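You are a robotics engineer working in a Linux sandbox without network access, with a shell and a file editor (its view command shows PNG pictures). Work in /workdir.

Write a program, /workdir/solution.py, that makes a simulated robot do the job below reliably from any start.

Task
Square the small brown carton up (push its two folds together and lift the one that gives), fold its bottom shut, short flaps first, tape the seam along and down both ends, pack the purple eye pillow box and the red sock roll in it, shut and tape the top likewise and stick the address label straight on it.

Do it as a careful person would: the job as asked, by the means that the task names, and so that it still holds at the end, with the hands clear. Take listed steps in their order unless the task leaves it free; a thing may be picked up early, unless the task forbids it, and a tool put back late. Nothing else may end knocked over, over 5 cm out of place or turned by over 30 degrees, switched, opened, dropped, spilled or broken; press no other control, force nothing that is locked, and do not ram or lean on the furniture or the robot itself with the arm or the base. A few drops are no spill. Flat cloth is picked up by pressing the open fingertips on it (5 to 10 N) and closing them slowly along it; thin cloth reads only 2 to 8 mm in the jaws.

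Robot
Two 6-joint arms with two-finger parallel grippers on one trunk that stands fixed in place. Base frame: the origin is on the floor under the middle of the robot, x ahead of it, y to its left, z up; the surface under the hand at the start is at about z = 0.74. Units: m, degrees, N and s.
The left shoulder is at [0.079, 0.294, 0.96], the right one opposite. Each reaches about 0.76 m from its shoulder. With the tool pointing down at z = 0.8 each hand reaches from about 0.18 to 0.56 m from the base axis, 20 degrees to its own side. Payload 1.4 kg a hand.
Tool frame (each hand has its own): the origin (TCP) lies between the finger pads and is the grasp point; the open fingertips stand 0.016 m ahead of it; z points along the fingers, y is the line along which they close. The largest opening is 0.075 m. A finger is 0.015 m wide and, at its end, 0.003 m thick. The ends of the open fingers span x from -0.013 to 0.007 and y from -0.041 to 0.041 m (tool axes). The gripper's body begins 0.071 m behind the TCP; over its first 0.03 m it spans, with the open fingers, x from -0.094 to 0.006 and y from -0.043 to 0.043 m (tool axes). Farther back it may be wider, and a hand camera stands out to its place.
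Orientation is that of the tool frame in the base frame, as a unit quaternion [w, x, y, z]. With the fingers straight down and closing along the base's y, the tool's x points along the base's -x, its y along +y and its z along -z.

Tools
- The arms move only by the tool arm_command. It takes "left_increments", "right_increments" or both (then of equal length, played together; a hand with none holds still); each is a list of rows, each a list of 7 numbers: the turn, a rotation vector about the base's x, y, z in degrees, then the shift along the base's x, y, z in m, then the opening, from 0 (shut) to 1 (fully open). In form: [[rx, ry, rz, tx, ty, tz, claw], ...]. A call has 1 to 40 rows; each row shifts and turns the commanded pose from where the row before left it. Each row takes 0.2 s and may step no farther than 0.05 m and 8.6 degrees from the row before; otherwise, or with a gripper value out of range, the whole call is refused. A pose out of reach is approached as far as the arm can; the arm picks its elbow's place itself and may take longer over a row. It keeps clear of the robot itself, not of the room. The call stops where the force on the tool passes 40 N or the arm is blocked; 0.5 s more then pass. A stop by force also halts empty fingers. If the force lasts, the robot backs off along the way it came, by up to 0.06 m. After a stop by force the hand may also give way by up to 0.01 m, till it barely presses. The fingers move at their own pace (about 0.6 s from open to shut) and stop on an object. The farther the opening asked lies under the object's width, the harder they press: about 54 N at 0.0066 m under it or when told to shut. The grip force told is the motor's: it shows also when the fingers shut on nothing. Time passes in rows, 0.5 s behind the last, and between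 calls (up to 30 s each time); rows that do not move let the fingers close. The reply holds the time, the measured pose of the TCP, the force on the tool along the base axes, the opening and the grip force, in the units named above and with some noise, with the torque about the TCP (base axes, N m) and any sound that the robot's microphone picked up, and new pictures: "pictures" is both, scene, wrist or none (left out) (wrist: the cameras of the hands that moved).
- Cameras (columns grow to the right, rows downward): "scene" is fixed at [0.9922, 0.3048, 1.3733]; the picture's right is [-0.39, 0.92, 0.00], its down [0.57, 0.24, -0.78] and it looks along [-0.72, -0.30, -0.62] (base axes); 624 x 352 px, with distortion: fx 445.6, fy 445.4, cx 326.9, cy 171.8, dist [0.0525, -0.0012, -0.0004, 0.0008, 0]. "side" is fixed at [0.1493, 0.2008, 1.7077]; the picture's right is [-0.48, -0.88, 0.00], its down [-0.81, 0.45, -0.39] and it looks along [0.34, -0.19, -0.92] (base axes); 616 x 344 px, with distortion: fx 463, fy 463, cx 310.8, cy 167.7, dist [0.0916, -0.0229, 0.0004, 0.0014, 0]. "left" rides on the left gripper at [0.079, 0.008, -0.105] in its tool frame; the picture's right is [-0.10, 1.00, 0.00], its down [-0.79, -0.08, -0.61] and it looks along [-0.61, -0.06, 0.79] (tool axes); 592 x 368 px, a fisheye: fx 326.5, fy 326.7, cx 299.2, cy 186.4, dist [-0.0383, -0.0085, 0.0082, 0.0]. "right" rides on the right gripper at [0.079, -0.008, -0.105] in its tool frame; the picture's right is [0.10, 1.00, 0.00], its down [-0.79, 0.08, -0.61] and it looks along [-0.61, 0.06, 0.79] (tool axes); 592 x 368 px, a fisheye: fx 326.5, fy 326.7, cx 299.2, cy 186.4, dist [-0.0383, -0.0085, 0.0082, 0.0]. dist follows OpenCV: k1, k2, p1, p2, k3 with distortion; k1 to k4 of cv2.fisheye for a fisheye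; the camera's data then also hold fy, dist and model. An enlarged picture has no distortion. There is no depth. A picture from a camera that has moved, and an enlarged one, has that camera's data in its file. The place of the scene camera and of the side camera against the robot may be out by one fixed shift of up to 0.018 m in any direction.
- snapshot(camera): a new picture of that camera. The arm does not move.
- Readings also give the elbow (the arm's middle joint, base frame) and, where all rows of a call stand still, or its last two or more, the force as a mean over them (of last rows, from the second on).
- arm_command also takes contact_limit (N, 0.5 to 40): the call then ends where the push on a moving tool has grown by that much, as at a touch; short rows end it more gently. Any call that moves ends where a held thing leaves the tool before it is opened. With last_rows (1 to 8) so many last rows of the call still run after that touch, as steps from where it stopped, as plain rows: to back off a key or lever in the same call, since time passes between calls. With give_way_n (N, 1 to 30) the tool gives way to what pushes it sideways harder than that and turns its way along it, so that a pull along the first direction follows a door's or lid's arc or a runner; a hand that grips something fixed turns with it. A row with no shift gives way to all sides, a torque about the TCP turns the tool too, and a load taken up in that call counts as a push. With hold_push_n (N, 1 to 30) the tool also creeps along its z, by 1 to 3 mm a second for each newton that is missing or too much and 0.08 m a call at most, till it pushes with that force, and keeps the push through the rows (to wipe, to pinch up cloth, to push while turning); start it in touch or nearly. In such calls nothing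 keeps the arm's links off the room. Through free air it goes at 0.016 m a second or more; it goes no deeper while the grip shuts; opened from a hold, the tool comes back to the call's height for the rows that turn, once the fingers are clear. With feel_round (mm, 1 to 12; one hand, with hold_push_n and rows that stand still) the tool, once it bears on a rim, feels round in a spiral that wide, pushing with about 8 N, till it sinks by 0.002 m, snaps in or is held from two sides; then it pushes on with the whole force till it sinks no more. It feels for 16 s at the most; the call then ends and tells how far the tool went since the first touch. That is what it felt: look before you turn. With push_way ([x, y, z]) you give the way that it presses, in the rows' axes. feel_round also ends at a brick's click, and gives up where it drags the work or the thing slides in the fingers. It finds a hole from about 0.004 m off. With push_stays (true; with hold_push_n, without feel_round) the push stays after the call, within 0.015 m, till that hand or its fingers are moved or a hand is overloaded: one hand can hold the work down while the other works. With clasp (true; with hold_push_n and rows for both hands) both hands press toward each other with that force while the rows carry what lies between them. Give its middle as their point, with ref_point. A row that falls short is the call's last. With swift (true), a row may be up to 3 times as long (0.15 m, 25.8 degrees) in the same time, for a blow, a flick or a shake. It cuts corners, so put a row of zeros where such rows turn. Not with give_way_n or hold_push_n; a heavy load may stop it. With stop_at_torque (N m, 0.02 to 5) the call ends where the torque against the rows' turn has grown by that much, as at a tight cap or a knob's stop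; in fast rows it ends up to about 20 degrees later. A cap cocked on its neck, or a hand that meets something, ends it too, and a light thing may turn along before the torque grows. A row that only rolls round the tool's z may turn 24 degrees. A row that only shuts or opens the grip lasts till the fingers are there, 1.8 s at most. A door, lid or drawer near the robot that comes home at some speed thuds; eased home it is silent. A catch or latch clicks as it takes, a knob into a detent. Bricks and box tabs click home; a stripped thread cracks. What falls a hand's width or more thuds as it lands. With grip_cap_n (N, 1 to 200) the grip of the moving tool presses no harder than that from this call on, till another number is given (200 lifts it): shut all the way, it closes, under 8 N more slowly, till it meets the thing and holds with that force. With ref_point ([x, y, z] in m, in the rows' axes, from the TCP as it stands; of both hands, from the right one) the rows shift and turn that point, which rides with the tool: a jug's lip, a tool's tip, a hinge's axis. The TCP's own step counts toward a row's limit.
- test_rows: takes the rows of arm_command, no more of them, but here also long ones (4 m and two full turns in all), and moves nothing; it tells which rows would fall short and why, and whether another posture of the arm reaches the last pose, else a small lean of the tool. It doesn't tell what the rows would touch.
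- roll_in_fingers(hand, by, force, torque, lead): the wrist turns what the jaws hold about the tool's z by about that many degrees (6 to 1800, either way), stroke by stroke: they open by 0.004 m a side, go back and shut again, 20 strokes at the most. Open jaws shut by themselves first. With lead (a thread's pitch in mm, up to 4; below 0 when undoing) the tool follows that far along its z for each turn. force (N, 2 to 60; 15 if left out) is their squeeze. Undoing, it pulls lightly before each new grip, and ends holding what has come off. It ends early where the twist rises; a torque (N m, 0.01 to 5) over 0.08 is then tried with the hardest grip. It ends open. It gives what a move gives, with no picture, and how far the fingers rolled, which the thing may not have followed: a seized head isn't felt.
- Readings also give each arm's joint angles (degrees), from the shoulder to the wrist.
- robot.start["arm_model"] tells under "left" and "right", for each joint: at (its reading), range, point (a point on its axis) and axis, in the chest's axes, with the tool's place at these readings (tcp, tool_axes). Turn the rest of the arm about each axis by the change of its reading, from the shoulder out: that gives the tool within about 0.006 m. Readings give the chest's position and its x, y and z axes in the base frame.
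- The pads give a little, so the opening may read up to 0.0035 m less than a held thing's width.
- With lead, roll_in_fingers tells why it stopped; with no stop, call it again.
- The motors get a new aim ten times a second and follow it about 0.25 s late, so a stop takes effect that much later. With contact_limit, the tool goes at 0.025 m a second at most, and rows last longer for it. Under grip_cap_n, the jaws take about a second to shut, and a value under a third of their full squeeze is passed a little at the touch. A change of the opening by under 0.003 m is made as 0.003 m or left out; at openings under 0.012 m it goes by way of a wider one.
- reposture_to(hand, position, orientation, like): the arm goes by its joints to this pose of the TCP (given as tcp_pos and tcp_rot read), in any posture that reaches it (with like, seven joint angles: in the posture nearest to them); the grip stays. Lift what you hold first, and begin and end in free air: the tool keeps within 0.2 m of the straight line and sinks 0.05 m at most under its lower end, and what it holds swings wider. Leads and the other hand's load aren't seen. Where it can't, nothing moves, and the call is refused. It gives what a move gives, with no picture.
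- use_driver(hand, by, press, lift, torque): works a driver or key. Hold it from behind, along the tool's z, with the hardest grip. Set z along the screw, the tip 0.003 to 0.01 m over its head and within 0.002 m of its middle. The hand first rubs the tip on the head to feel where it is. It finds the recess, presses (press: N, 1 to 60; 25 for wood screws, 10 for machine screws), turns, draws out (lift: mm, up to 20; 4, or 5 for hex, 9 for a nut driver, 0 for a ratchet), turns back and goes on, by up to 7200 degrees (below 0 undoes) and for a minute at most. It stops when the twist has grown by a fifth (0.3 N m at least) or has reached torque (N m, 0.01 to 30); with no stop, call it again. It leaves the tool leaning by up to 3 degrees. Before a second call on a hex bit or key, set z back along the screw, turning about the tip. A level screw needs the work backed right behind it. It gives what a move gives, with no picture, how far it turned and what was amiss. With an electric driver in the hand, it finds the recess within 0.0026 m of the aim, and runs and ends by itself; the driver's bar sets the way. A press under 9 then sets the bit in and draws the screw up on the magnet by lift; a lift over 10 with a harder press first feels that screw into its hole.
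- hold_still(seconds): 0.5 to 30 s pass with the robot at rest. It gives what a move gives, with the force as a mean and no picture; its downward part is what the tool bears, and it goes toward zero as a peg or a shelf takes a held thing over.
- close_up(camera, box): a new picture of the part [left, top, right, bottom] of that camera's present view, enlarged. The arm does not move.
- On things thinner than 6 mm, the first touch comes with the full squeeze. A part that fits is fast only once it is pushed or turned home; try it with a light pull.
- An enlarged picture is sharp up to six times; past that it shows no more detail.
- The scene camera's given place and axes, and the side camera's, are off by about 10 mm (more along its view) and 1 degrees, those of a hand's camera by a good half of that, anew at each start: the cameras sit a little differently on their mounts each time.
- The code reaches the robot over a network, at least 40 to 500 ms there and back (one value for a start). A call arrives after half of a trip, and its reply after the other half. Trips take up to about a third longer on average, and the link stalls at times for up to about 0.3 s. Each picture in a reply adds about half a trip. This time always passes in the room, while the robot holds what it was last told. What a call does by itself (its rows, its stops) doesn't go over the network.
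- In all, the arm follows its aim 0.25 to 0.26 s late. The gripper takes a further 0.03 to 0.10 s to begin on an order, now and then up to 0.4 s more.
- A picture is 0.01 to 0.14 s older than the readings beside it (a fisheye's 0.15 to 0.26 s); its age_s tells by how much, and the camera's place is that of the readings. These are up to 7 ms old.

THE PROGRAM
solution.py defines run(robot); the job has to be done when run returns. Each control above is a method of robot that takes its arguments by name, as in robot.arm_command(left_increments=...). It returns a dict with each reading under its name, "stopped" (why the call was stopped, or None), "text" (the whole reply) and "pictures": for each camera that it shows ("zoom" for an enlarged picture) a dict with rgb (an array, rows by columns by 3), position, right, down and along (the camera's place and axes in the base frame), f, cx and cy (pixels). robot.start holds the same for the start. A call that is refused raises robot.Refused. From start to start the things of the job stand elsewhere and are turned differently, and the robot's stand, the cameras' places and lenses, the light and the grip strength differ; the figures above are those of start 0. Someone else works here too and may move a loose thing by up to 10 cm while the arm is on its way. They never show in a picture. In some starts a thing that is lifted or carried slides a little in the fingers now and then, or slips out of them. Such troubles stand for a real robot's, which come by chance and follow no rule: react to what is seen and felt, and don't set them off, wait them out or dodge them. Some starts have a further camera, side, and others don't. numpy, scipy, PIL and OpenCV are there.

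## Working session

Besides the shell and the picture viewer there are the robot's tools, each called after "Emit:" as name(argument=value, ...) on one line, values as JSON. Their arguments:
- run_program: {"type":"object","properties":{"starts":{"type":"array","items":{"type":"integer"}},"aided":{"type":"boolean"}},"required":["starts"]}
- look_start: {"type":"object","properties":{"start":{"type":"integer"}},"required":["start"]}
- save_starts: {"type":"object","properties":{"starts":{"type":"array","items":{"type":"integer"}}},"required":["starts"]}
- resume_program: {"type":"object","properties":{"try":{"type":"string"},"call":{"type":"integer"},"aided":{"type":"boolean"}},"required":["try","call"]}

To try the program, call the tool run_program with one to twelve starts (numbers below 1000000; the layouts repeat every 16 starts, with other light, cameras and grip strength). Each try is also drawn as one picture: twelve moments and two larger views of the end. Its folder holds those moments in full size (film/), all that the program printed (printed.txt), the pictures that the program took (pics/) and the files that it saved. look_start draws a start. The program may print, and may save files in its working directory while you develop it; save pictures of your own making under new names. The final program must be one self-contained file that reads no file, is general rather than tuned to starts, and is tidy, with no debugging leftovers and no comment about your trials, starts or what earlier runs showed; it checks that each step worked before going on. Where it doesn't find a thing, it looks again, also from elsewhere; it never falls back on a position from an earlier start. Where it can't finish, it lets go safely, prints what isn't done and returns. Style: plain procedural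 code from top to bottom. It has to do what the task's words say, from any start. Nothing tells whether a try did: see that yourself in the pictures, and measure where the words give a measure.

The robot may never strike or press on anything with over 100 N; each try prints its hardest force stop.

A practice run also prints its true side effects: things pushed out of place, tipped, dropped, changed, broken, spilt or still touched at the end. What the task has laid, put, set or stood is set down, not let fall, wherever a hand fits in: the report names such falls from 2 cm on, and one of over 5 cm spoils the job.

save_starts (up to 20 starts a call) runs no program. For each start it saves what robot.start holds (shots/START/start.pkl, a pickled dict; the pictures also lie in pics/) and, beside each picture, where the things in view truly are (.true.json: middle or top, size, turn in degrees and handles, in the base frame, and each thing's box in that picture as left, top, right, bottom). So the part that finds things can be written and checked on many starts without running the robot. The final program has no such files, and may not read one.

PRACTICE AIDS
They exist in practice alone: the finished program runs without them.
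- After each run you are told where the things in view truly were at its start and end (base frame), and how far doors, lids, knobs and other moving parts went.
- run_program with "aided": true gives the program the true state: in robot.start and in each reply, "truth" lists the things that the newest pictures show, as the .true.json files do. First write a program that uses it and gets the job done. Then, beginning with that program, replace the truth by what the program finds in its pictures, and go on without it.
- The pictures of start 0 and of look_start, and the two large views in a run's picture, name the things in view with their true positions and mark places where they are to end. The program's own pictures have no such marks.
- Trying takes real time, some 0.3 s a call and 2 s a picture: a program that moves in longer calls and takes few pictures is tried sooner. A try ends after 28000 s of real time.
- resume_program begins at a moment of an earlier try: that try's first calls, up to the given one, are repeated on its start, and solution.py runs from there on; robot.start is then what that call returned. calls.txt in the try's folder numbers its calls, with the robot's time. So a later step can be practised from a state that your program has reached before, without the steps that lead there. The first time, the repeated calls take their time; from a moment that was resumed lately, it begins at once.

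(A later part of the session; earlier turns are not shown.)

```bash
cd /workdir; cat dev/i_job.py; cat dev/h_pack.py
```

```text
# ---------------------------------------------------------------- the job

def plan_bench():
    """Chooses where the carton is squared, shut and packed: on the table, before the leaflet, and where the arms do best."""
    x, T = float(np.clip(S["mat"][0] - 0.08, 0.425, 0.465)), S["carton"]["T"]
    nearer = min(x, S["mat"][0] + 0.015)
    S["places"] = dict(bottom=(nearer, -0.125, 42), rolling=(nearer, -0.03, 0), packing=(nearer, 0.01, 42), top=(x, -0.135, 43.5))
    here, best = (*middle()[:2], heading(T)), (-1, None)
    loose = {name: S["things"].pop(name) for name in ("gun", "sock", "box")}
    for place in [here] * int(here[1] < -0.02) + list(itertools.product(np.clip(S["mat"][0] + vec(-0.025, -0.005), 0.36, 0.48), (-0.05, -0.09, -0.13), (20, 10, 0))):
        cost = 0.1 * (place is not here) - place[1]
        if 0.55 - cost > best[0]:
            note_carton(flat_pose(*place), 90)
            rating = min(wall_way(S["carton"]["T"], hand, lean)[0] for hand, lean in (("left", 0.7), ("right", 1)))
            rating = min(rating, plan_stand_up([((42, nearer, -0.125), 0)])[0], 0.55)
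            best = max(best, (rating - cost, place), key=lambda b: b[0])
    S["things"].update(loose)
    note_carton(T, 2)
    print("bench", round(best[0], 2), np.round(best[1], 3), best[1] is here)  # dev
    if best[1] is None:
        raise Trouble("there is no room to work on the carton")
    S["places"]["flat"] = best[1]


def room_needed():
    """Slabs round where the carton will stand and pass, and round the hands that will square it."""
    needed = [(on_table(*place), vec(0.08, 0.115, 0.25)) for name, place in S["places"].items() if name != "flat"]
    if S["carton"]["skew"] < 25:
        needed += [(T, vec(0.127, 0.185, 0.03)) for T in places_between(footing(), on_table(*S["places"]["flat"]))]
        claws = dict(S["claw"])
        S["claw"].update(left=0.0, right=0.0)
        for hand, lean, radius in (("left", 0.7, 0.012), ("right", 1, 0.166)):
            balls = arm_at(hand, wall_way(flat_pose(*S["places"]["flat"]), hand, lean)[1](0, radius))
            needed += [(pose(np.eye(3), ball[:3]), np.full(3, 0.75 * ball[3])) for ball in balls]
        S["claw"] = claws
    return needed


def clear_bench(least=0.25):
    """Lays the gun ready for the grip that tapes, and moves what lies where the carton will be worked on."""
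    for name in ("gun", "sock", "box"):
        if name in S["things"] and spot_rating(name, S["items"][name], room_needed()) < least:
            place = free_spot(name, room_needed())
            if place is not None:
                carry(name, place)


def prepare():
    place = calibrate()
    set_gauge(place)  # dev
    survey()
    S.setdefault("home", S["items"]["gun"])
    plan_bench()


def open_carton():
    """Squares the carton up and stands it with its bottom end upward."""
    if S["carton"]["skew"] < 25:
        see_carton()
        bring(*S["places"]["flat"], near=0.02, straight=4)
    if abs(S["carton"]["T"][2, 2]) < 0.5:
        if abs(S["carton"]["skew"] - 90) > 6:
            square_up()
        stand_up(*S["places"]["bottom"], loose=True)


def put_gun_back():
    """Lays the gun where it was found, sliding the carton out of the way where need be."""
    def free():
        others = [slab for name in ("sock", "box", "carton") for slab in S["things"].get(name, [])]
        return min(room(balls_at("gun", S["home"]), others) / 0.02, best_grip("gun", [S["home"]])[0] + 0.3)

    for _ in range(3):
        far, turned = gap(locate("gun"), S["home"])
        if far < 0.025 and turned < 15:
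            return
        print("home free", round(free(), 2))  # dev
        if abs(S["carton"]["T"][2, 2]) > 0.5:
            bring(*S["places"]["packing"], near=0.04, straight=15, suits=lambda: free() > 0.4)
        if free() < 0:
            raise Trouble("something lies in the gun's place")
        carry("gun", S["home"])
    raise Trouble("the gun is not back in its place")


def withdraw():
    for hand in SIGN:
        travel(hand, rest_pose(hand))


def let_go():
    """Lifts both hands out of whatever they touch, sets down what they hold, and finds what they have lost."""
    relax(SIGN)
    S["goal"] = {hand: tool(hand) for hand in SIGN}
    for hand in SIGN:
        if not S["held"][hand] and S["load"][hand] is None and S["reply"][hand + "_grip_width"] < 0.06:
            move({}, {hand: S["reply"][hand + "_grip_width"] / 0.075 + 0.1}, wait=3, grip_cap_n=200)
        for back, up in ((0.015, 0.005), (0.015, 0.015)) + ((0, 0.025),) * 6:
            T = raised(hand, backed(S["goal"][hand], back), up)
            if (tip(hand)[2] < (1.01 if "carton" not in S else carton_corners(S["carton"]["T"])[:, 2].max() + 0.08)
                    and joints(hand, T)[1] > 2 and clearance(hand, joints(hand, T)[0], ("carton", "table", *HANDS)) > -0.01):
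                move({hand: T}, step=0.01)
    if "carton" in S and abs(S["carton"]["T"][2, 2]) > 0.5:
        S["things"]["carton"][12:] = [(shifted(seam(), FLAP / 2 * EZ), vec(LENGTH, WIDTH, FLAP) / 2)]
    for hand in SIGN:
        name = S["held"][hand] and S["held"][hand][0]
        if name and holds(name):
            put(name, S["items"][name])
        elif name:
            unload(hand)
            if name == "gun" or S["carton"]["T"][2, 2] < 0.5 or not lies_inside(name):
                search([name])
    withdraw()


STEPS = [("finding the things", prepare), ("making room", clear_bench), ("squaring the carton up", open_carton),
         ("folding the bottom shut", shut_end), ("taping the bottom", tape_end), ("turning the carton over", turn_over),
         ("packing the box", lambda: pack("box")), ("packing the sock roll", lambda: pack("sock")),
         ("folding the top shut", shut_end), ("taping the top", tape_end), ("sticking the label on", stick_label),
         ("putting the gun back", put_gun_back)]


def attempt(step, tries):
    """Does a step, letting go and starting it anew where it goes wrong; returns what went wrong last, or None."""
    for k in range(tries):
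        try:
            if k:
                let_go()
            return step()
        except (Trouble, S["robot"].Refused) as trouble:
            why = str(trouble)
            tell_trouble(trouble)  # dev
    return why


def run(robot):
    begin(robot)
    for n, (_, step) in enumerate(STEPS):
        why = attempt(step, 4)
        if why:
            print(f"Not done, as {why}: {', '.join(what for what, _ in STEPS[n:])}.")
            if attempt(let_go, 2) is None and "home" in S:
                attempt(put_gun_back, 1)
            break
    if attempt(withdraw, 3):
        print("Not done: taking the hands away.")


# ---------------------------------------------------------------- packing

SIZES = dict(box=vec(0.125, 0.052, 0.036), sock=vec(0.116, 0.052, 0.04))


def seam():
    """The frame of the upper seam: x along it towards the robot's left, z up, origin in its middle."""
    T = S["carton"]["T"]
    along = unit(T[:3, 0] * (1, 1, 0)) * np.sign(T[1, 0])
    return pose(np.column_stack([along, np.cross(EZ, along), EZ]), middle() + EZ * (HEIGHT + BOARD) / 2)


def skin(parts):
    """Points on the edges of convex parts."""
    t = np.linspace(0, 1, 6)[:, None, None]
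    pairs = [np.array(list(itertools.combinations(p, 2))) for p in parts]
    return np.unique(np.vstack([(p[:, 0] * t + p[:, 1] * (1 - t)).reshape(-1, 3) for p in pairs]).round(3), axis=0)


def room_inside(points):
    """How far points, in the seam's frame, keep from the walls and the upright flaps."""
    inside = np.minimum(LENGTH / 2 - np.abs(points[:, 0]), WIDTH / 2 - np.abs(points[:, 1]))
    return np.maximum(inside, points[:, 2] - FLAP).min()


def way_out(name, K, B):
    """How easily a thing, held with grip K, comes up and out from B in the seam's frame; and the hand's poses on that way."""
    hand, F, size = HANDS[name], seam(), SIZES[name]
    points = np.vstack([apply(K, skin(gripper_parts(size[1] + 0.01))), skin([box_corners((np.eye(4), size / 2))])])
    rating, way = 1, [B]
    for _ in range(8):
        steps = []
        for d in itertools.product((0, -1, 1), repeat=4):
            T = pose(rot(np.radians((3 * d[0], 3 * d[1], 0))) @ way[-1][:3, :3], way[-1][:3, 3] + (0.007 * d[2], 0.005 * d[3], 0.024))
            fit = min(room_inside(apply(T, points)) / 0.012, (joints(hand, F @ T @ K)[1] - 4) / 10, 1.3)
            steps.append((fit - 0.02 * np.abs(d).sum(), T))
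        fit, T = max(steps, key=lambda s: s[0])
        rating, way = min(rating, fit), way + [T]
    return rating, [F @ T @ K for T in way]


def plan_pack(name, held=None):
    """The rating of the best grip for packing a thing, or of the one it is held with; that grip; and the way out."""
    hand, A, F, size = HANDS[name], S["items"][name], seam(), SIZES[name]
    shell, options = skin(gripper_parts(size[1] + 0.01)), []
    grips = [bar_grip(end, tilt, offset) for end in (1, -1) for tilt in range(-30, 31, 5) for offset in np.arange(-0.04, 0.041, 0.008)]
    for K in grips if held is None else [held]:
        taking = min(joints(hand, shifted(A @ K, z * EZ))[1] for z in (0, 0.05)) if held is None else 90
        for yaw, lean in itertools.product((0, 180), (10, 15)) if taking > 4 else ():
            rise = size[2] / 2 + size[1] / 2 * math.sin(math.radians(lean)) - HEIGHT + BOARD
            B = pose(turn(EX, SIGN[hand] * lean) @ turn(EZ, yaw), (-0.034, SIGN[hand] * 0.032, rise))
            rating = min(room_inside(apply(B @ K, shell)) / 0.012, (min(taking, joints(hand, F @ B @ K)[1]) - 4) / 10)
            options.append((rating - abs(apply(K, (0, 0, 0.016))[0]) * 4 - lean / 100, K, B))
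    best = (-1, None, None)
    for rating, K, B in sorted(options, key=lambda o: -o[0])[:6]:
        if held is not None or ease(hand, [A @ K, shifted(A @ K, 0.05 * EZ)], ("table", "arm", name)) > 0:
            fit, way = way_out(name, K, B)
            best = max(best, (min(rating, fit), K, way), key=lambda b: b[0])
    return best


def lies_inside(name):
    """Whether a look from above shows the thing's colour within the carton's rim."""
    travel("right", rest_pose("right"))
    view = watch("left", middle(), 0.33, 75)
    rim = hull_mask(view["pic"], view["C"], [apply(seam(), block((-0.1, 0.1), (-0.07, 0.07), (0,)))])
    count = np.count_nonzero(rim & (colours(view)[SHAPES[name][0][0]] > 0.5))
    print("  inside", name, count); dump_views("p" + name, [view]); S["views"] = [view]  # dev
    return count > 300


def pack(name):
    """Lays a thing lengthwise in the carton, to its hand's side and towards the far end."""
    hand = HANDS[name]
    if name in S["things"]:
        see_carton()
        bring(*S["places"]["packing"], near=0.03, straight=6)
        travel(OTHER[hand], rest_pose(OTHER[hand]))
        if plan_pack(name)[0] < 0.05:
            carry(name, free_spot(name, room_needed() + S["things"][name]))
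        _, K, way = take(name, lambda: plan_pack(name))
        travel(hand, way[-1], exact=True)
        now = check_grip(name, 0.03)
        if gap(K, now)[0] > 0.004:
            rating, _, way = plan_pack(name, now)
            if rating < -0.3:
                raise Trouble(f"the {name} has slid too far in the fingers")
            travel(hand, way[-1], exact=True)
        for T in way[-2::-1]:
            mend([hand], 0.7)
            move({hand: T}, step=0.01)
            trace_pack(hand, T)  # dev
        unload(hand)
        move({}, {hand: (S["reply"][hand + "_grip_width"] + 0.008) / 0.075}, wait=3, grip_cap_n=200)
        move({hand: way[1:]}, step=0.012)
    if not lies_inside(name):
        search([name])
        raise Trouble(f"the {name} is not in the carton")
```

```bash
cd /workdir; cat dev/f_bits.py
```

```text
# ---------------------------------------------------------------- taking things and putting them down

ROLLER, GUN_MIDDLE, GUN_WEIGHT = vec(0.141, -0.0495, 0), vec(0.025, 0, -0.005), 4.5
BAR = np.array([(x, 0, 0, 0.03) for x in (-0.042, -0.014, 0.014, 0.042)])
BALLS = dict(box=BAR, sock=BAR, gun=np.array(
    [(0.0355 + 0.03 * math.cos(a), 0.009 + 0.03 * math.sin(a), 0, 0.033) for a in np.arange(6) * math.pi / 3]
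    + [(0.1, -0.025, 0, 0.03), (0.141, -0.0495, 0.012, 0.016), (0.141, -0.0495, -0.012, 0.016)]
    + [(x, -0.0165, 0, 0.02) for x in np.arange(-0.14, -0.02, 0.025)]))
HANDLE = [("red", block((-0.153, -0.029), (-0.0275, -0.0075), (-0.014, 0.014)))]
JAWS = dict(box=(1.0, 0.051, 12), sock=(1.0, 0.047, 12), gun=(0.8, 0.022, 200))


def ease(hand, poses, skip=("carton", "table", "arm")):
    """How comfortably an arm follows these poses: below 0 it cannot, 1 is ample."""
    found = [joints(hand, T) for T in poses]
    margin = min(m for _, m in found)
    jump = max([np.abs(a[0] - b[0]).max() for a, b in zip(found, found[1:])], default=0)
    if margin < 4 or jump > 70:
        return min(margin - 4, 70 - jump) / 20 - 1
    return min((margin - 4) / 20, (min(clearance(hand, q, skip) for q, _ in found) - 0.005) / 0.02, 1) + margin / 1000


def balls_at(name, T):
    return np.c_[apply(T, BALLS[name][:, :3]), BALLS[name][:, 3]]


def gun_grip(side, lean, along=-0.045, deep=0.005):
    """The tool's pose in the gun's frame, with the camera towards the roller (side 1) or away from it."""
    return pose(aim(turn(EY, -lean) @ -EZ, side * EX), (along, -0.0165, -deep))


def bar_grip(end, tilt, offset=0.0):
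    """The tool's pose in the frame of the box or the sock roll."""
    return pose(turn(EZ, 90 - 90 * end), (0, 0, 0)) @ at_tip(turn(EY, tilt) @ aim(-EZ, EX), (offset, 0, -0.002), vec(0, 0, 0.016))


def best_grip(name, places, grips=None):
    """The grip that suits a thing best at all these places, with its rating."""
    hand = HANDS[name]
    if grips is None and name == "gun":
        grips = [gun_grip(-1, lean, -0.055, 0.004) for lean in (20, 5, 35)]
    elif grips is None:
        grips = [bar_grip(end, tilt) for tilt in (0, 15, -15, 30, -30) for end in (1, -1)]
    claw, S["claw"][hand] = S["claw"][hand], JAWS[name][0]
    rated = [(min(ease(hand, [G @ K, backed(G @ K, 0.07)], ("table", "arm", name)) for G in places) - n / 100, K) for n, K in enumerate(grips)]
    S["claw"][hand] = claw
    return max(rated, key=lambda r: r[0])


def hold(name, K):
    """Notes that a hand holds a thing with this grip."""
    hand = HANDS[name]
    S["things"].pop(name, None)
    S["held"][hand], S["load"][hand] = (name, K), balls_at(name, inv(K))
    S["weight"][hand] = apply(inv(K), GUN_MIDDLE), GUN_WEIGHT * EZ * (name == "gun")


def unload(hand):
    S["held"][hand], S["load"][hand], S["weight"][hand] = None, None, (TIP, np.zeros(3))


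def holds(name):
    return 0.6 < S["reply"][HANDS[name] + "_grip_width"] / JAWS[name][1] < 1.35


def shift_seen(name, view, G):
    """How far from G, along its own axes, a picture from close by shows a thing; far off where it does not show."""
    parts = SHAPES[name] if name != "gun" else SHAPES["gun"][2:] + HANDLE
    x = climb(lambda x: likeness([view], parts, G @ pose(np.eye(3), (*x, 0)))[0], np.zeros(2), (0.012, 0.008), 5)[1]
    seen = shows([view], parts, G @ pose(np.eye(3), (*x, 0)), 0.2)
    tell_shift(name, view, G, x)  # dev
    return vec(*x, 0) if seen else np.ones(3)


def unmoved(name):
    return np.linalg.norm(shift_seen(name, look(HANDS[name]), S["items"][name]) * (0.55 if name == "gun" else 1, 1, 1)) < 0.014


def shift_held(name, K):
    """How far from its place for this grip the hand's camera sees the box or the sock roll, or the hub of the gun."""
    view = look(HANDS[name])
    G = view["T"] @ inv(K)
    if name != "gun":
        return shift_seen(name, view, G) * EX
    if K[0, 0] < 0:
        return np.zeros(3)
    return climb(lambda d: likeness([view], SHAPES["gun"][2:], G @ pose(np.eye(3), d))[0], np.zeros(3), (0.004, 0.002, 0.004), 4)[1] * (1, 0, 1)


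def check_grip(name, most):
    """Sees whether the held thing has slid between the jaws, and notes and returns the grip as it is now."""
    K = S["held"][HANDS[name]][1]
    slid = shift_held(name, K) - S["first shift"]
    print("  slid", name, (slid * 1000).round(1), S["reply"][HANDS[name] + "_grip_width"])  # dev
    if holds(name) and np.linalg.norm(slid) < 0.06:
        hold(name, shifted(K, -slid))
    if not holds(name) or np.linalg.norm(slid) > most:
        raise Trouble(f"the {name} has slipped in the fingers")
    return shifted(K, -slid)


def take(name, choose):
    """Picks a thing up from the table with the grip that choose() gives after its rating; returns that choice."""
    hand, (claw, _, force) = HANDS[name], JAWS[name]
    for _ in range(5):
        G = locate(name)
        choice = choose()
        rating, K = choice[:2]
        if rating < -0.3:
            raise Trouble(f"the {name} cannot be gripped where it lies")
        travel(hand, backed(G @ K, 0.07), claw, exact=True)
        if not unmoved(name):
            continue
        move({hand: G @ K}, step=0.012)
        if unmoved(name):
            settle({hand: G @ K})
            move({}, {hand: 0.0}, wait=6, grip_cap_n=force)
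            S["first shift"] = shift_held(name, K)
            print(f"took {name} {rating:.2f}", S["reply"][hand + "_grip_width"], (S["first shift"] * 1000).round(1))  # dev
            if holds(name) and np.linalg.norm(S["first shift"]) < 0.014:
                hold(name, K)
                move({hand: shifted(G @ K, 0.06 * EZ)}, step=0.012)
                return choice
            move({}, {hand: claw}, wait=3, grip_cap_n=200)
        move({hand: backed(G @ K, 0.07)})
    raise Trouble(f"the {name} does not stay in the hand")


def put(name, G):
    """Sets the held thing down on the table at G."""
    hand = HANDS[name]
    T = G @ S["held"][hand][1]
    travel(hand, shifted(T, 0.05 * EZ), exact=True)
    if not holds(name):
        raise Trouble(f"the {name} is no longer in the hand")
    move({hand: shifted(T, 0.003 * EZ)}, step=0.01)
    unload(hand)
    note_item(name, G)
    move({hand: T}, wait=1)
    settle({hand: T}, 1, 0.003)
    move({}, {hand: JAWS[name][0]}, wait=3, grip_cap_n=200)
    move({hand: backed(T, 0.07)})


def spot_rating(name, G, needed):
    """How well a thing lies at G: on the table, clear of the room that is needed, and easy to take again."""
    balls = balls_at(name, G)
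    bearing = balls[:9]
    free = min(room(balls, needed + [s for other, thing in S["things"].items() if other not in (name, "carton") for s in thing]),
               bearing[:, 0].min() - (S["mat"][0] - 0.185), 0.61 - np.abs(bearing[:, 1] - S["mat"][1]).max())
    if free < 0:
        return free - 1
    if name == "gun":
        return min(free / 0.03, best_grip(name, [turn_about(G, -9), turn_about(G, 9)], [gun_grip(1, 15)])[0] + 0.15, 1)
    return min(free / 0.03, best_grip(name, [G], [bar_grip(end, tilt) for tilt in (15, -15) for end in (1, -1)])[0], 1)


def free_spot(name, needed):
    """The best place for a thing that is in the way, or for the gun to lie turned for the grip that tapes; or None."""
    A, best = S["items"][name], (0, None)
    yaws = range(48, 113, 8) if name == "gun" else heading(turn(EZ, 90) @ A[:3, :3]) + vec(0, 30, -30, 60, -60, 90)
    for x, y, yaw in itertools.product(np.arange(0.26, 0.64, 0.025), np.arange(0.22, 0.6, 0.025) * SIGN[HANDS[name]], yaws):
        G = pose(turn(EZ, yaw), (x, y, A[2, 3]))
        if name != "gun" and G[:3, 0] @ A[:3, 0] < 0:
            G = turn_about(G, 180)
        cost = 0.6 * gap(A, G)[0] + gap(A, G)[1] / 900
        rating = min(spot_rating(name, G, needed), 0.8) if 0.8 - cost > best[0] else 0
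        if rating - cost > best[0]:
            best = max(best, (min(rating, best_grip(name, [A, G])[0] + 0.2) - cost, G), key=lambda b: b[0])
    print("  spot", name, round(best[0], 2), best[1] is not None and (best[1][:2, 3].round(3), round(yaw_of(best[1]))))  # dev
    return best[1]


def carry(name, G):
    take(name, lambda: best_grip(name, [S["items"][name], G]))
    put(name, G)
```

```bash
cd /workdir; cat dev/b_move.py; cat dev/h_tape.py
```

```text
# ---------------------------------------------------------------- motion
# Poses are true ones in the base frame; S["errors"] turns them into what each arm reads.

S = {}
OTHER = {"left": "right", "right": "left"}
TIP = vec(0, 0, 0.013)
STIFFNESS = vec(80, 80, 80, 10, 10, 10)
STICK = vec(0.2, 0.47, 0.38, 0.45, 0.35, 0.35)
MOST_LEAD = vec(6, 6, 6, 14, 14, 10)
TRUNK = [(pose(np.eye(3), (0.02, 0, 0.845)), vec(0.14, 0.42, 0.03)), (pose(np.eye(3), (-0.02, 0, 1.1)), vec(0.04, 0.04, 0.4))]


class Trouble(Exception):
    pass


def begin(robot):
    S.clear()
    S.update(robot=robot, reply=robot.start, claw={h: 1.0 for h in SIGN}, load={h: None for h in SIGN}, held={h: None for h in SIGN},
             errors={h: np.zeros(18) for h in SIGN}, things={}, items={}, heard=[], astray=set(), looking=set(), brown={}, goal={}, told={}, lead={}, drag={}, push={},
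             weight={h: (TIP, np.zeros(3)) for h in SIGN})
    take_stock(SIGN)


def stand(hand, errors):
    shoulder = pose(np.eye(3), (0.06, 0.3 * SIGN[hand], 0.96))
    return shoulder @ pose(rot(np.radians(errors[6:9])), errors[9:12] / 1000) @ inv(shoulder)


def true_links(hand, q, errors=None):
    errors = S["errors"][hand] if errors is None else errors
    return stand(hand, errors) @ np.array(links(hand, q + errors[:6]))


def joints(hand, T):
    """The joint readings at which the tool truly is at T, and their margin to the limits."""
    errors = S["errors"][hand]
    q = joints_for(hand, inv(stand(hand, errors)) @ T)
    return q[0] - errors[:6], min(q[1] + 8, np.min(q[0] - errors[:6] - LOW), np.min(HIGH - q[0] + errors[:6]))


def tool(hand):
    return true_links(hand, joints_for(hand, read_pose(S["reply"], hand))[0])[-1]


def at_tip(R, p, point=TIP):
    return pose(R, np.asarray(p, float) - R @ point)


def shifted(T, d):
    return pose(T[:3, :3], T[:3, 3] + np.asarray(d, float))


def backed(T, d):
    return shifted(T, -d * T[:3, 2])


def raised(hand, T, rise):
    """The pose with the fingertips higher by rise, pitched as little as the arm's reach asks."""
    across = np.cross(EZ, T[:3, 3] - (0.06, 0.3 * SIGN[hand], 0))
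    ways = [at_tip(turn(across, pitch) @ T[:3, :3], apply(T, TIP) + rise * EZ) for pitch in (0, -3, 3, -6, 6, -10, 10, -15, 15)]
    return max(ways, key=lambda W: min(joints(hand, W)[1], 6))


def between(A, B, t):
    R = rot(unrot(B[:3, :3] @ A[:3, :3].T) * t) @ A[:3, :3]
    return pose(R, A[:3, 3] + t * (B[:3, 3] - A[:3, 3]))


def gap(A, B):
    return np.linalg.norm(B[:3, 3] - A[:3, 3]), math.degrees(np.linalg.norm(unrot(B[:3, :3] @ A[:3, :3].T)))


def levers(hand, q, point):
    """For each joint, the degrees that it gives to a force at a point of the tool and to a torque."""
    frames = np.array(links(hand, q))
    axes = frames[range(6), :3, (2, 1, 1, 1, 2, 0)] * vec(-SIGN[hand], 1, 1, 1, SIGN[hand], -SIGN[hand])[:, None]
    return np.degrees(np.c_[np.cross(axes, apply(frames[6], point) - frames[:6, :3, 3]), axes] / STIFFNESS[:, None])


def strain(hand, q):
    """How far the joints' aims must run ahead for the hand to bear its load and give its push."""
    return sum((levers(hand, q, point)[:, :3] @ force for point, force in (S["weight"][hand], S["push"][hand]) if force.any()), np.zeros(6))


def mend(hands, gain=1.0):
    """Lets the joints' aims run ahead by what the soft joints trail, leaving a push as strong as it is."""
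    for h in hands:
        (point, force), goal, now = S["push"][h], S["goal"][h], tool(h)
        way = force / max(np.linalg.norm(force), 1e-9)
        trail = joints(h, shifted(goal, way * ((apply(now, point) - apply(goal, point)) @ way)))[0] - joints(h, now)[0]
        S["lead"][h] = np.clip(S["lead"][h] + gain * trail, -MOST_LEAD, MOST_LEAD)


def anchor(hand):
    """Takes the place where the hand has come to rest as its goal; its aim stays."""
    S["lead"][hand] = S["lead"][hand] + joints(hand, S["goal"][hand])[0] - joints(hand, tool(hand))[0]
    S["goal"][hand] = tool(hand)


def push(hand, force=(0, 0, 0), point=TIP):
    S["push"][hand] = (point, np.array(force, float))


def relax(hands):
    for hand in hands:
        S["lead"][hand] = np.zeros(6)
        push(hand)


def move(paths, claw=None, step=0.02, wait=0, **options):
    """Leads the hands through their lists of poses together."""
    paths = {h: (list(p) if isinstance(p, list) else [p]) for h, p in paths.items()}
    for h, c in (claw or {}).items():
        S["claw"][h] = float(np.clip(c, 0, 1))
        paths.setdefault(h, [S["goal"][h]])
    S["looking"] -= set(paths)
    track = {h: [S["goal"][h]] for h in paths}
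    for k in range(max(len(p) for p in paths.values())):
        legs = {h: (track[h][-1], p[min(k, len(p) - 1)]) for h, p in paths.items()}
        gaps = [gap(*leg) for leg in legs.values()]
        n = max(1, math.ceil(max(max(d / step, a / min(7.5, 300 * step)) for d, a in gaps) - 1e-6))
        for h, leg in legs.items():
            track[h] += [between(*leg, (i + 1) / n) for i in range(n)]
    told = {}
    for h, poses in track.items():
        if joints(h, poses[-1])[1] < min(-2, joints(h, poses[0])[1] - 1):
            raise Trouble(f"the {h} arm does not reach")
        angles = np.array([q + strain(h, q) for q in (joints(h, T)[0] for T in poses)]) + S["lead"][h]
        fading = np.clip(1 - np.arange(len(poses)) / min(len(poses) - 1, 4), 0, 1)
        angles += fading[:, None] * (joints_for(h, S["told"][h])[0] - STICK * S["drag"][h] - angles[0])
        told[h] = [S["told"][h]]
        for last, q in zip(angles, angles[1:]):
            S["drag"][h] = np.clip(S["drag"][h] + (q - last) / 0.2, -1, 1)
            told[h].append(links(h, np.clip(q + STICK * S["drag"][h], LOW + 1, HIGH - 1))[-1])
    stopped = play(told, wait, options)
    if stopped:
        take_stock(SIGN)
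        S["astray"] |= set(SIGN)
        raise Trouble("a move was " + stopped[:100])
    S["goal"].update({h: poses[-1] for h, poses in track.items()})
    S["told"].update({h: poses[-1] for h, poses in told.items()})


def play(told, wait, options):
    """Sends the arms' aims as rows, going on past a row that falls a little short and where only the card slid off a finger.

    Returns why it stopped, or None.
    """
    rows, legs = {h: [] for h in told}, []
    for k, ends in enumerate(zip(*(zip(poses, poses[1:]) for poses in told.values())), 1):
        n = math.ceil(max(max(d / 0.048, a / 8.4, 0.5) for d, a in (gap(A, B) for A, B in ends)))
        legs += [k] * n
        for h, (A, B) in zip(told, ends):
            rows[h] += [(np.r_[np.degrees(unrot(B[:3, :3] @ A[:3, :3].T)), B[:3, 3] - A[:3, 3]] / n).round(7).tolist() + [S["claw"][h]]] * n
    rows, legs = {h: r + [[0.0] * 6 + [S["claw"][h]]] * wait for h, r in rows.items()}, legs + legs[-1:] * wait
    k, missed = 0, 0.0
    while k < len(legs):
        S["reply"] = S["robot"].arm_command(**{h + "_increments": r[k:k + 40] for h, r in rows.items()}, **options)
        text, stopped = S["reply"]["text"], S["reply"]["stopped"]
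        S["heard"] += re.findall(r"rip|snap|thud", text.partition("heard")[2])
        if stopped and ("left the tool" not in stopped or any(S["held"][h] and h + " hand" in stopped for h in told)):
            return stopped
        if stopped:
            row = re.search(r"row (\d+)", stopped)
            leg = legs[min(k + (int(row[1]) if row else 40), len(legs)) - 1]
            rest = {h: poses[leg:] for h, poses in told.items()}
            resting = [S["told"][OTHER[h]] for h in told for _ in rest[h]]
            return play({h: [read_pose(S["reply"], h)] + rest.get(h, resting) for h in SIGN}, wait, options)
        short = re.search(r"out of reach.*?row (\d+).*?short by ([\d.]+) m", text)
        if short:
            S["astray"] |= set(told)
            missed += float(short[2]) + 0.003
            if missed > 0.05:
                return "out of reach"
        k += int(short[1]) if short else 40
    return None


def realign(hand):
    """In free air, sets the arm's aim anew after rows that fell short."""
    position, orientation = S["told"][hand][:3, 3], np.roll(Rotation.from_matrix(S["told"][hand][:3, :3]).as_quat(), 1)
    try:
        S["reply"] = S["robot"].reposture_to(hand=hand, position=position.tolist(), orientation=orientation.tolist(),
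                                             like=list(S["reply"][hand + "_joint angles"]))
        S["astray"].discard(hand)
    except S["robot"].Refused:
        pass


def take_stock(hands):
    relax(hands)
    S["goal"].update({h: tool(h) for h in hands})
    S["drag"].update({h: np.zeros(6) for h in hands})
    S["told"].update({h: read_pose(S["reply"], h) for h in hands})


def settle(targets, tries=3, tolerance=0.002):
    """In free air, takes out what the soft joints leave between the aim and the tool."""
    for _ in range(tries):
        off = {h: T for h, T in targets.items() if max(gap(tool(h), T)[0] / tolerance, gap(tool(h), T)[1] / 1.5) > 1}
        if not off:
            break
        mend(off)
        move(off)


def hand_balls(width):
    """Balls (x, y, z, radius) that cover a hand, in its tool frame."""
    balls = [(-0.044, 0, -0.12, 0.036), (-0.044, 0, -0.165, 0.042), (0.088, 0, -0.12, 0.018),
             (0.055, 0, -0.124, 0.012), (0.025, 0, -0.127, 0.012), (0, 0, -0.128, 0.012)]
    for s in (-1, 1):
        y = s * width / 2
        balls += [(-0.001, y + s * 0.002, 0.009, 0.006), (-0.005, y + s * 0.003, -0.006, 0.01),
                  (-0.011, y + s * 0.005, -0.025, 0.015), (-0.008, y + s * 0.01, -0.05, 0.016),
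                  (-0.036, y + s * 0.01, -0.05, 0.016)]
        balls += [(x, s * max(width / 2 + 0.012, 0.029), -0.08, 0.022) for x in (-0.008, -0.044, -0.08)]
    return np.array(balls)


def arm_balls(hand, q, loaded=True):
    frames = true_links(hand, q)
    balls = hand_balls(0.075 * S["claw"][hand])
    if loaded and S["load"][hand] is not None:
        balls = np.vstack([balls, S["load"][hand]])
    parts = [(frames[6], balls),
             (frames[3], np.array([(0, 0, 0, 0.042), (0.03, 0, 0.04, 0.035), (0.074, 0, 0.045, 0.038)])),
             (frames[2], np.array([(0, 0, 0, 0.05)] + [(x, 0, 0.06, 0.04) for x in (0.02, 0.08, 0.14, 0.2)])),
             (frames[1], np.array([(0, 0, z, 0.045) for z in (0.07, 0.135, 0.2)]))]
    return np.vstack([np.column_stack([apply(T, b[:, :3]), b[:, 3]]) for T, b in parts])


def arm_at(hand, T):
    return arm_balls(hand, joints(hand, T)[0])


def aim_at(hand, T, force, point=TIP):
    """The arm's balls where its motors aim while it gives a force; it is these that the robot keeps apart."""
    q = joints(hand, T)[0]
    return arm_balls(hand, q + levers(hand, q, point)[:, :3] @ force, loaded=False)


def apart(a, b):
    """The least distance between two sets of balls."""
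    return (np.linalg.norm(a[:, None, :3] - b[None, :, :3], axis=2) - a[:, None, 3] - b[None, :, 3]).min()


def room(balls, slabs):
    """The least distance between balls and slabs."""
    T, half = np.array([s[0] for s in slabs]), np.array([s[1] for s in slabs])
    d = np.abs(np.einsum("sbi,sij->sbj", balls[None, :, :3] - T[:, None, :3, 3], T[:, :3, :3])) - half[:, None]
    return (np.linalg.norm(np.maximum(d, 0), axis=2) + np.minimum(d.max(2), 0) - balls[:, 3]).min()


def clearance(hand, q, skip=(), other=None):
    """How far an arm keeps from the table, the things on it, the robot's plate and the other arm."""
    balls = arm_balls(hand, q)
    slabs = list(TRUNK)
    slabs += [s for name, thing in S["things"].items() if name not in skip for s in thing]
    least = room(balls[:-3], slabs)
    if "table" not in skip:
        least = min(least, (balls[:, 2] - balls[:, 3]).min() - TABLE)
    if "arm" not in skip:
        least = min(least, apart(balls, arm_at(OTHER[hand], S["goal"][OTHER[hand]]) if other is None else other) - 0.02)
    return least


def route(hand, T, skip=(), spare=0.025):
    """Poses that lead the hand by its joints to T, clear of everything; None where there is no way."""
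    a, b = joints(hand, S["goal"][hand])[0], joints(hand, T)[0]
    a, b = np.clip(a, LOW + 1.5, HIGH - 1.5), np.clip(b, LOW + 1.5, HIGH - 1.5)
    other = arm_at(OTHER[hand], S["goal"][OTHER[hand]])
    weight = vec(1, 1, 0.9, 0.5, 0.4, 0.25)
    ends = [(q, clearance(hand, q, skip, other) - 0.002) for q in (a, b)]

    def free(q):
        need = min([spare] + [c + 0.0012 * np.linalg.norm((q - e) * weight) for e, c in ends])
        return clearance(hand, q, skip, other) >= need

    def line(p, q):
        n = max(1, math.ceil(np.linalg.norm((q - p) * weight) / 2.5))
        return [p + (q - p) * (k + 1) / n for k in range(n)]

    def open_line(p, q):
        points = line(p, q)
        return all(free(x) for k in (4, 2, 1, 3, 0) for x in points[k::5])

    way = [a, b]
    if not open_line(a, b):
        chance = np.random.default_rng(0)
        trees = [[(a, None)], [(b, None)]]
        for k in range(1500):
            side = k % 2
            centre = (a, b, (a + b) / 2 - (0, 25, 10, 0, 0, 0))[chance.integers(3)]
            q = np.clip(centre + chance.normal(size=6) * chance.uniform(3, 30) / weight ** 0.7, LOW + 5, HIGH - 5)
            q[2] = max(q[2], 35)
            near = [min(t, key=lambda node: np.linalg.norm((node[0] - q) * weight)) for t in trees]
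            if not free(q) or not open_line(near[side][0], q):
                continue
            trees[side].append((q, near[side]))
            if open_line(q, near[1 - side][0]):
                way = [q]
                while near[0]:
                    way, near[0] = [near[0][0]] + way, near[0][1]
                while near[1]:
                    way, near[1] = way + [near[1][0]], near[1][1]
                break
        else:
            return None
        for _ in range(25):
            i, j = sorted(chance.uniform(0, len(way) - 1, 2))
            p, q = (way[int(t)] + (way[int(t) + 1] - way[int(t)]) * (t % 1) for t in (i, j))
            if int(i) != int(j) and open_line(p, q):
                way = way[:int(i) + 1] + [p, q] + way[int(j) + 1:]
    points = [x for p, q in zip(way, way[1:]) for x in line(p, q)]
    poses, last = [], S["goal"][hand]
    for P, following in zip(*(lambda c: (c, c[1:]))([true_links(hand, q)[-1] for q in points])):
        d, angle = gap(last, following)
        if d > 0.04 or angle > 7.4:
            poses.append(P)
            last = P
    return poses + [T]


def travel(hand, T, claw=None, skip=(), step=0.04, exact=False):
    """Takes the hand to T through free air; the other one, if it has only been looking, makes way."""
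    other = OTHER[hand]
    if other in S["looking"] and apart(arm_at(hand, T), arm_at(other, S["goal"][other])) < 0.045:
        S["looking"].clear()
        travel(other, rest_pose(other))
    if claw is not None:
        S["claw"][hand], claw = max(claw, S["claw"][hand]), {hand: claw}
    poses = route(hand, T, skip) or route(hand, T, skip, 0.008)
    if poses is None:
        raise Trouble(f"the {hand} arm finds no clear way")
    relax([hand])
    move({hand: poses}, claw, step)
    if hand in S["astray"] or gap(tool(hand), T)[0] > 0.025 or gap(tool(hand), T)[1] > 7:
        print("  realign", hand, hand in S["astray"], np.round(gap(tool(hand), T), 3))  # dev
        realign(hand)
    settle({hand: T}, *((3, 0.002) if exact else (1, 0.012)))


def reach(hand, T, claw=None, skip=()):
    """Travels to T; where things are near, by way of a pose over it from which the hand comes down slowly."""
    over = shifted(T, 0.05 * EZ)
    if clearance(hand, joints(hand, T)[0], ("carton", "arm")) < 0.05 and joints(hand, over)[1] > 4:
        travel(hand, over, claw, skip)
        move({hand: T}, step=0.012)
    else:
        travel(hand, T, claw, skip)


# ---------------------------------------------------------------- taping

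def gun_at(F, along, up, tilt, bank=0):
    """The gun's pose with its roller's middle at this place by the seam and its handle tilted forward."""
    R = turn(EY, tilt) @ turn(EX, bank) @ np.column_stack([-EZ, -EX, EY])
    return F @ at_tip(R, (along, 0, up), ROLLER)


def strokes(far):
    """The roller's places, the gun's tilts and the pushes (forward, down): to the first part of the top, and from there on."""
    first = [(-0.16, -0.02, far, 0, 0), (-0.145, -0.045, far, 0, 0), (-0.128, -0.045, far, 0, 0), (-0.128, -0.045, far, 4, 0)]
    first += [(-0.128, z, far, 7, 0) for z in (-0.045, -0.033, -0.021, -0.01)]
    first += [(-0.128, -0.003, far + 5, 2, 0), (-0.122, 0.014, far / 2 - 5, 0, 0), (-0.1, 0.016, -10, 0, 0)]
    first += [(-0.1, 0.011, -10, 0, down) for down in (0, 4, 8)] + [(s, 0.01, -10, 0, 8) for s in (-0.088, -0.076, -0.064, -0.052)]
    rest = [(s, 0.008, tilt, 0, 8) for s, tilt in zip(np.arange(-0.04, 0.105, 0.018), (-10, -10, -5, 0, 5, 10, 16, 21, 26))]
    rest += [(0.1, 0.008, 28, 0, 4), (0.104, 0.014, 28, 0, 0), (0.138, 0.014, 28, 0, 0), (0.142, -0.006, 34, 0, 0)]
    rest += [(0.141, -0.024, 42, 0, 0), (0.133, -0.024, 50, 0, 0), (0.125, -0.024, 53, 0, 0)]
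    rest += [(0.124, z, 53, -4, 0) for z in np.linspace(-0.024, -0.046 if upper_end() else -0.056, 4)]
    return first, rest


def plan_tape(F, H):
    """How well the seam at F can be taped; the gun's tilt at the far wall; the left hand's poses across the seam and beside it."""
    load, claws = S["load"]["right"], dict(S["claw"])
    S["load"]["right"], S["claw"]["right"] = balls_at("gun", inv(H)), 0.3

    def stroke(stages):
        poses = [gun_at(F, *stage[:3]) @ H for stage in stages]
        aims = [aim_at("right", T, GUN_WEIGHT * EZ, apply(inv(H), GUN_MIDDLE)) for T in poses]
        return ease("right", poses, ("carton", "gun", "arm")), np.vstack([arm_at("right", T) for T in poses]), np.vstack(aims)

    def press(T, rise, force, right):
        rating = ease("left", [T, shifted(T, rise * EZ)], ("carton", "arm"))
        if rating < 0:
            return rating
        return min(rating, apart(arm_at("left", T), right[1]) / 0.03, (apart(aim_at("left", T, -force * EZ), right[2]) - 0.025) / 0.035)

    def across(along, lean, roll):
        return F @ at_tip(turn(EY, lean) @ aim(-EZ, roll * EX), (along, 0, 0))

    def beside(along, lean, way, roll):
        return F @ at_tip(turn(EZ, way) @ turn(EX, lean) @ turn(EZ, roll) @ aim(-EZ, EX), (along, -0.058, 0.002))

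    def worth(x):
        return min(press(beside(*x), 0.04, 15, rest), 0.8) - x[1] / 200 - abs(x[0]) * 2 + 0.3

    firsts = {far: stroke(strokes(far)[0][:2] + strokes(far)[0][5::4]) for far in (-50, -42, -34, -26)}
    far = max(firsts, key=lambda f: min(firsts[f][0], 0.6) - f / 200)
    S["claw"]["left"] = 0.6
    holding, x = max((press(across(*x), 0.075, 8, firsts[far]) - abs(x[0] - 0.05) * 5 - abs(x[1] - 20) / 200, x)
                     for x in itertools.product((0.05, 0.065), range(10, 51, 8), (1, -1)))
    S["claw"]["left"] = 0.0
    stages = strokes(far)[1]
    rest = stroke(stages[:9:3] + stages[10:15] + [stages[-1], (*stages[-1][:2], 34)])
    rough = max(itertools.product((0, 0.04), (35, 50), (25, 50), range(0, 360, 30)), key=worth)
    pressing, y = climb(lambda y: worth((*rough[:2], *y)), rough[2:], (12, 15), 2)
    S["load"]["right"], S["claw"] = load, claws
    S["why"] = np.round([firsts[far][0], holding, rest[0], pressing, *rough[:2], *y, apart(arm_at("left", beside(*rough[:2], *y)), rest[1]), apart(aim_at("left", beside(*rough[:2], *y), -15 * EZ), rest[2])], 3)  # dev
    return min(firsts[far][0], holding, rest[0], pressing), far, across(*x), beside(*rough[:2], *y)


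def hold_flaps(T):
    """Catches both long flaps with the left hand's open fingers and presses them shut."""
    def way(rise, claw):
        return shifted(T, rise * EZ), claw
    travel("left", *way(0.075, 1.0), exact=True)
    follow({"left": way}, ((0.04, 1.0), (0.03, 0.9), (0.02, 0.8), (0.01, 0.7), (0.005, 0.65), (0, 0.6), (-0.003, 0.6), (-0.003, 0.6)))
    S["carton"]["flaps"][4 * upper_end():][:4] = 90
    note_carton()


def tape_seam():
    """Holds the long flaps shut and runs the gun up one end wall, along the seam and down the other, where it cuts the tape."""
    H, F = gun_grip(1, 15), seam()
    rating, far, across, beside = plan_tape(F, H)
    print("tape", round(rating, 2), far, S["why"])  # dev
    if rating < -0.2:
        raise Trouble("the hands cannot reach along the seam")
    first, rest = strokes(far)
    travel("right", rest_pose("right"))
    hold_flaps(across)
    take("gun", lambda: best_grip("gun", [S["items"]["gun"]], [gun_grip(1, 15)]))
    travel("right", gun_at(F, *first[0][:3]) @ H, exact=True)
    H = shifted(check_grip("gun", 0.009), 0.002 * EZ - S["first shift"])

    def roll(along, up, tilt, forward=0, down=0):
        mend(["right"], 0.8)
        push("right", F[:3, :3] @ (forward, 0, -down), apply(inv(H), ROLLER))
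        move({"right": gun_at(F, along, up, tilt) @ H}, step=0.006)

    def lift_left():
        push("left")
        move({"left": S["goal"]["left"]})
        relax(["left"])
        move({"left": shifted(S["goal"]["left"], 0.04 * EZ - 0.02 * F[:3, 1])})

    roll(*first[0])
    push("left", -8 * EZ)
    move({"left": S["goal"]["left"]})
    S["heard"] = []
    for stage in first[1:]:
        roll(*stage)
    lift_left()
    travel("left", shifted(beside, 0.025 * EZ), 0.0, exact=True)
    move({"left": beside}, step=0.008)
    for force in (6, 12):
        mend(["left"], 0.8)
        push("left", -force * EZ)
        move({"left": beside})
    for stage in rest:
        if stage[4] == 4:
            push("left", -15 * EZ + 2 * F[:3, 0])
            move({"left": beside})
        roll(*stage)
    trace_gun(F, H, stage)  # dev
    for tilt in range(46, 21, -6):
        if S["heard"][-1:] != ["snap"]:
            stage = (*stage[:2], tilt)
            roll(*stage, -4)
    print("heard", S["heard"], stage)  # dev
    roll(0.145, *stage[1:3])
    relax(["right"])
    lift_left()
    travel("left", rest_pose("left"))
    put("gun", S["items"]["gun"])


def leg_contrast(view, end):
    """How much the middle of an end wall, just under the rim, differs from the card on both sides of it."""
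    strips = (apply(seam(), block((end * (LENGTH / 2 + BOARD),), w + vec(-0.005, 0, 0.005), (-0.012, -0.018, -0.024))) for w in (0, -0.04, 0.04))
    tape, *card = (np.median(sample(view["tone"], project(view["pic"], view["C"], points)), 0) for points in strips)
    return np.linalg.norm(tape - card, axis=1).min()


def tape_lies():
    """Whether the hands' cameras show tape all along the seam and down both end walls."""
    F = seam()
    far = watch("right", apply(F, (-LENGTH / 2, 0, -0.02)), 0.28, 40, 70)
    patches = [[("orange", block((s - 0.03, s + 0.03), (-0.012, 0.012), (0,)))] for s in (-0.07, 0, 0.07)]
    print("  tape seen", [(shows([view], patch, F), S["why"])[1] for patch in patches for view in S["views"]], leg_contrast(far, -1), leg_contrast(S["views"][0], 1)); S["far"] = far["pic"]["rgb"]; dump_views("t%d" % upper_end(), S["views"] + [far])  # dev
    along = all(any(shows([view], patch, F, 0.1) for view in S["views"] + [far]) for patch in patches)
    return along and leg_contrast(far, -1) > 0.022 and leg_contrast(S["views"][0], 1) > 0.08


def tape_end():
    """Brings the carton to where the arms reach along its seam, tapes it, and sees that the tape holds."""
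    long = list(flap_pair(False).values())
    see_carton(loose=not upper_end(), free=long)
    if min(S["carton"]["flaps"][long]) < 28:
        fold_long()
    clear_bench(-0.1)
    bring(*S["places"]["top" if upper_end() else "bottom"], suits=lambda: plan_tape(seam(), gun_grip(1, 15))[0] > 0.45)
    tape_seam()
    note_carton(skew=90)
    see_carton()
    if not tape_lies():
        raise Trouble("the tape does not lie along the seam and down both ends")
```

```bash
cd /workdir; cat dev/x50.py; cat dev/t60.py; cat s.sh r.sh f.sh; tail -30 runs/116_start107/log.txt | cut -c1-220
```

```text
TAGS='ready clear stood shut1 tape1 turned box sock shut2 tape2 label back'.split()
RUN=None; LAST='back'; STOP=7; FROM=None
_run,_begin=run,begin
def staged(tag,step):
    def f():
        stage(tag,step)
        if tag in ('tape1','tape2','label','sock'):
            Image.fromarray(np.hstack([v['pic']['rgb'] for v in S['views']]+([S['far']] if 'tape' in tag else []))).save(f'z_{tag}.png')
    return f
def begin(robot):
    if RUN:
        load_state(robot,RUN+'/'+STATE); S['n0']=N0; S['nt']=0; S.setdefault('home',S['items']['gun'])
        if STATE.startswith('trouble'): let_go()
    else: _begin(Seen(robot))
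@guarded
def run(robot):
    first=TAGS.index(FROM) if FROM else TAGS.index(dict(long='shut1').get(STATE,STATE))+1 if RUN else 0
    STEPS[:]=[(what,staged(tag,step)) for tag,(what,step) in list(zip(TAGS,STEPS))[first:TAGS.index(LAST)+1]]
    _run(robot)
from t50 import *
def state(p): S.clear(); S.update(pickle.load(open('/workdir/runs/'+p+'.pkl','rb')))
if __name__=='__main__':
    for p in ('093_start52/ready','093_start48/ready','093_start55/ready'):
        state(p); print(p,S['mat'],{k:(T[:2,3].round(3),round(yaw_of(T))) for k,T in S['items'].items()},S['things']['clutter'][0][0][0,3]-0.15,S['places'])
#!/bin/bash
# s.sh NNN : one-line summaries + troubles of that run
cd /workdir; for d in runs/$1_start*; do echo "## ${d#runs/} L$((${d##*start} % 16)) $(grep '^== [a-z0-9]* t ' $d/log.txt | tail -1 | cut -d' ' -f2-4)"; grep -E "RETRY|Not done|CRASH|  ! " $d/log.txt | grep -v "heard: snap$" | cut -c1-${W:-150} | head -${N:-8}; done
#!/bin/bash
# r.sh xNN run state : build with RUN/N0 set from the log of that run; prints the call to resume from
cd /workdir; n=$(grep "^== $3 " runs/$2/log.txt | tail -1 | awk '{print $NF}'); ./b.sh $1; echo "RUN='$2'; N0=$n; STATE='$3'" >> solution.py; echo "resume $2 $n"
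#!/bin/bash
# f.sh : final build (no dev lines)
cd /workdir/dev; cat [a-i]_*.py | grep -v '  # dev$' > ../solution.py; python3 -m py_compile ../solution.py; wc -l ../solution.py
gun [ 0.482 -0.496] 49 0.71/0.99 off [0 1 0] 1.1 tilt 0
   shift 9 gun [1. 2.] 0.94/0.45 [-0. -1.  0.]
   shift 10 gun [2. 1.] 0.97/0.42 [-0. -1.  0.]
took gun 1.03 0.0218 [1.5 0.  5.5]
  slid gun [-0.5  0.  -1.5] 0.0218
[ 0.124 -0.056 53.    -4.     0.   ] roller [124.  -1. -54.] g 53 F [ 5. -1.  1.] C [ 2.  5. -0.] [90. 90. 90. 90.] slip [4. 4. 4.]
  ! 329 524.8 heard: snap
heard ['rip', 'rip', 'rip', 'rip', 'rip', 'rip', 'rip', 'rip', 'rip', 'rip', 'rip', 'rip', 'rip', 'rip', 'rip', 'rip', 'rip', 'snap'] (0.124, np.float64(-0.056), 40)
10 see t 561 mid [ 0.416 -0.113  0.867] hd 44.9 sk 90.0 sh 0.69 [90 90 90 90] | off [-4 -1  0] 0.0 sk 87 [90 90 90 90]
  tape seen ['1.00/1.00', '0.96/0.85', '1.00/1.00', '1.00/1.00', '1.00/1.00', '0.04/1.00'] 0.15457495 0.42336497
== tape1 t 566 real 261 call 346
  slide left 0.7 [ 1.4  0.  80. ] [ 1.4  0.  80. ]
  slide right 0.7 [0.45 0.6  0.  ] [0.45 0.6  0.  ]
11 see t 603 mid [ 0.433 -0.033  0.867] hd 3.3 sk 90.0 sh 0.70 [90 90 90 90] | off [ 1 -2  0] 0.2 sk 87 [90 90 90 90]
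roll 0.37 [ 0.4584 -0.0318  0.8185]
12 see t 641 mid [ 0.455 -0.034  0.818] hd 3.2 sk 90.0 sh 0.85 [0 0 0 0] | off [ 0 -1  0] 0.1 sk 87 [1 1 1 0]
stand up 0.94 left (30, -1, 0, 26) [0.425  0.01   0.7925]
13 see t 670 mid [0.435 0.002 0.792] hd 42.3 sk 90.0 sh 0.65 [0 0 0 0] | off [ 2 -1  0] 0.2 sk 87 [0 1 1 0]
== turned t 670 real 128 call 400
14 see t 672 mid [ 0.438 -0.     0.792] hd 41.7 sk 90.0 sh 0.58 [0 0 0 0] | off [ 4 -3  0] 0.4 sk 87 [0 1 1 0]
box [0.358 0.32 ] -66 0.77/1.00 off [3 4 0] 1.3 tilt 0
   shift 11 box [18. 14.] 0.76/0.85 [58. 49.  0.]
box [0.423 0.284] -67 0.83/0.69 off [-1  5  0] 0.6 tilt 0
box [0.424 0.286] -68 0.76/1.00 off [0 2 0] -0.2 tilt 0
RETRY t 692 call 413 the box cannot be gripped where it lies ['<lambda>', 'pack', 'take']
== trouble1 413
15 see t 708 mid [0.436 0.003 0.792] hd 42.7 sk 90.0 sh 0.67 [0 0 0 0] | off [2 1 0] 0.6 sk 87 [0 1 1 0]
  spot box 0 False
box [0.423 0.289] -67 0.77/1.00 off [3 2 0] 0.6 tilt 0
CRASH ValueError('matmul: Input operand 0 does not have enough dimensions (has 0, gufunc core with signature (n?,k),(k,m?)->(n?,m?) requires 1)') [('best_grip', 'rated = [(min(ease(hand, [G @ K, backed(G @ K, 0.07)], ("t
```

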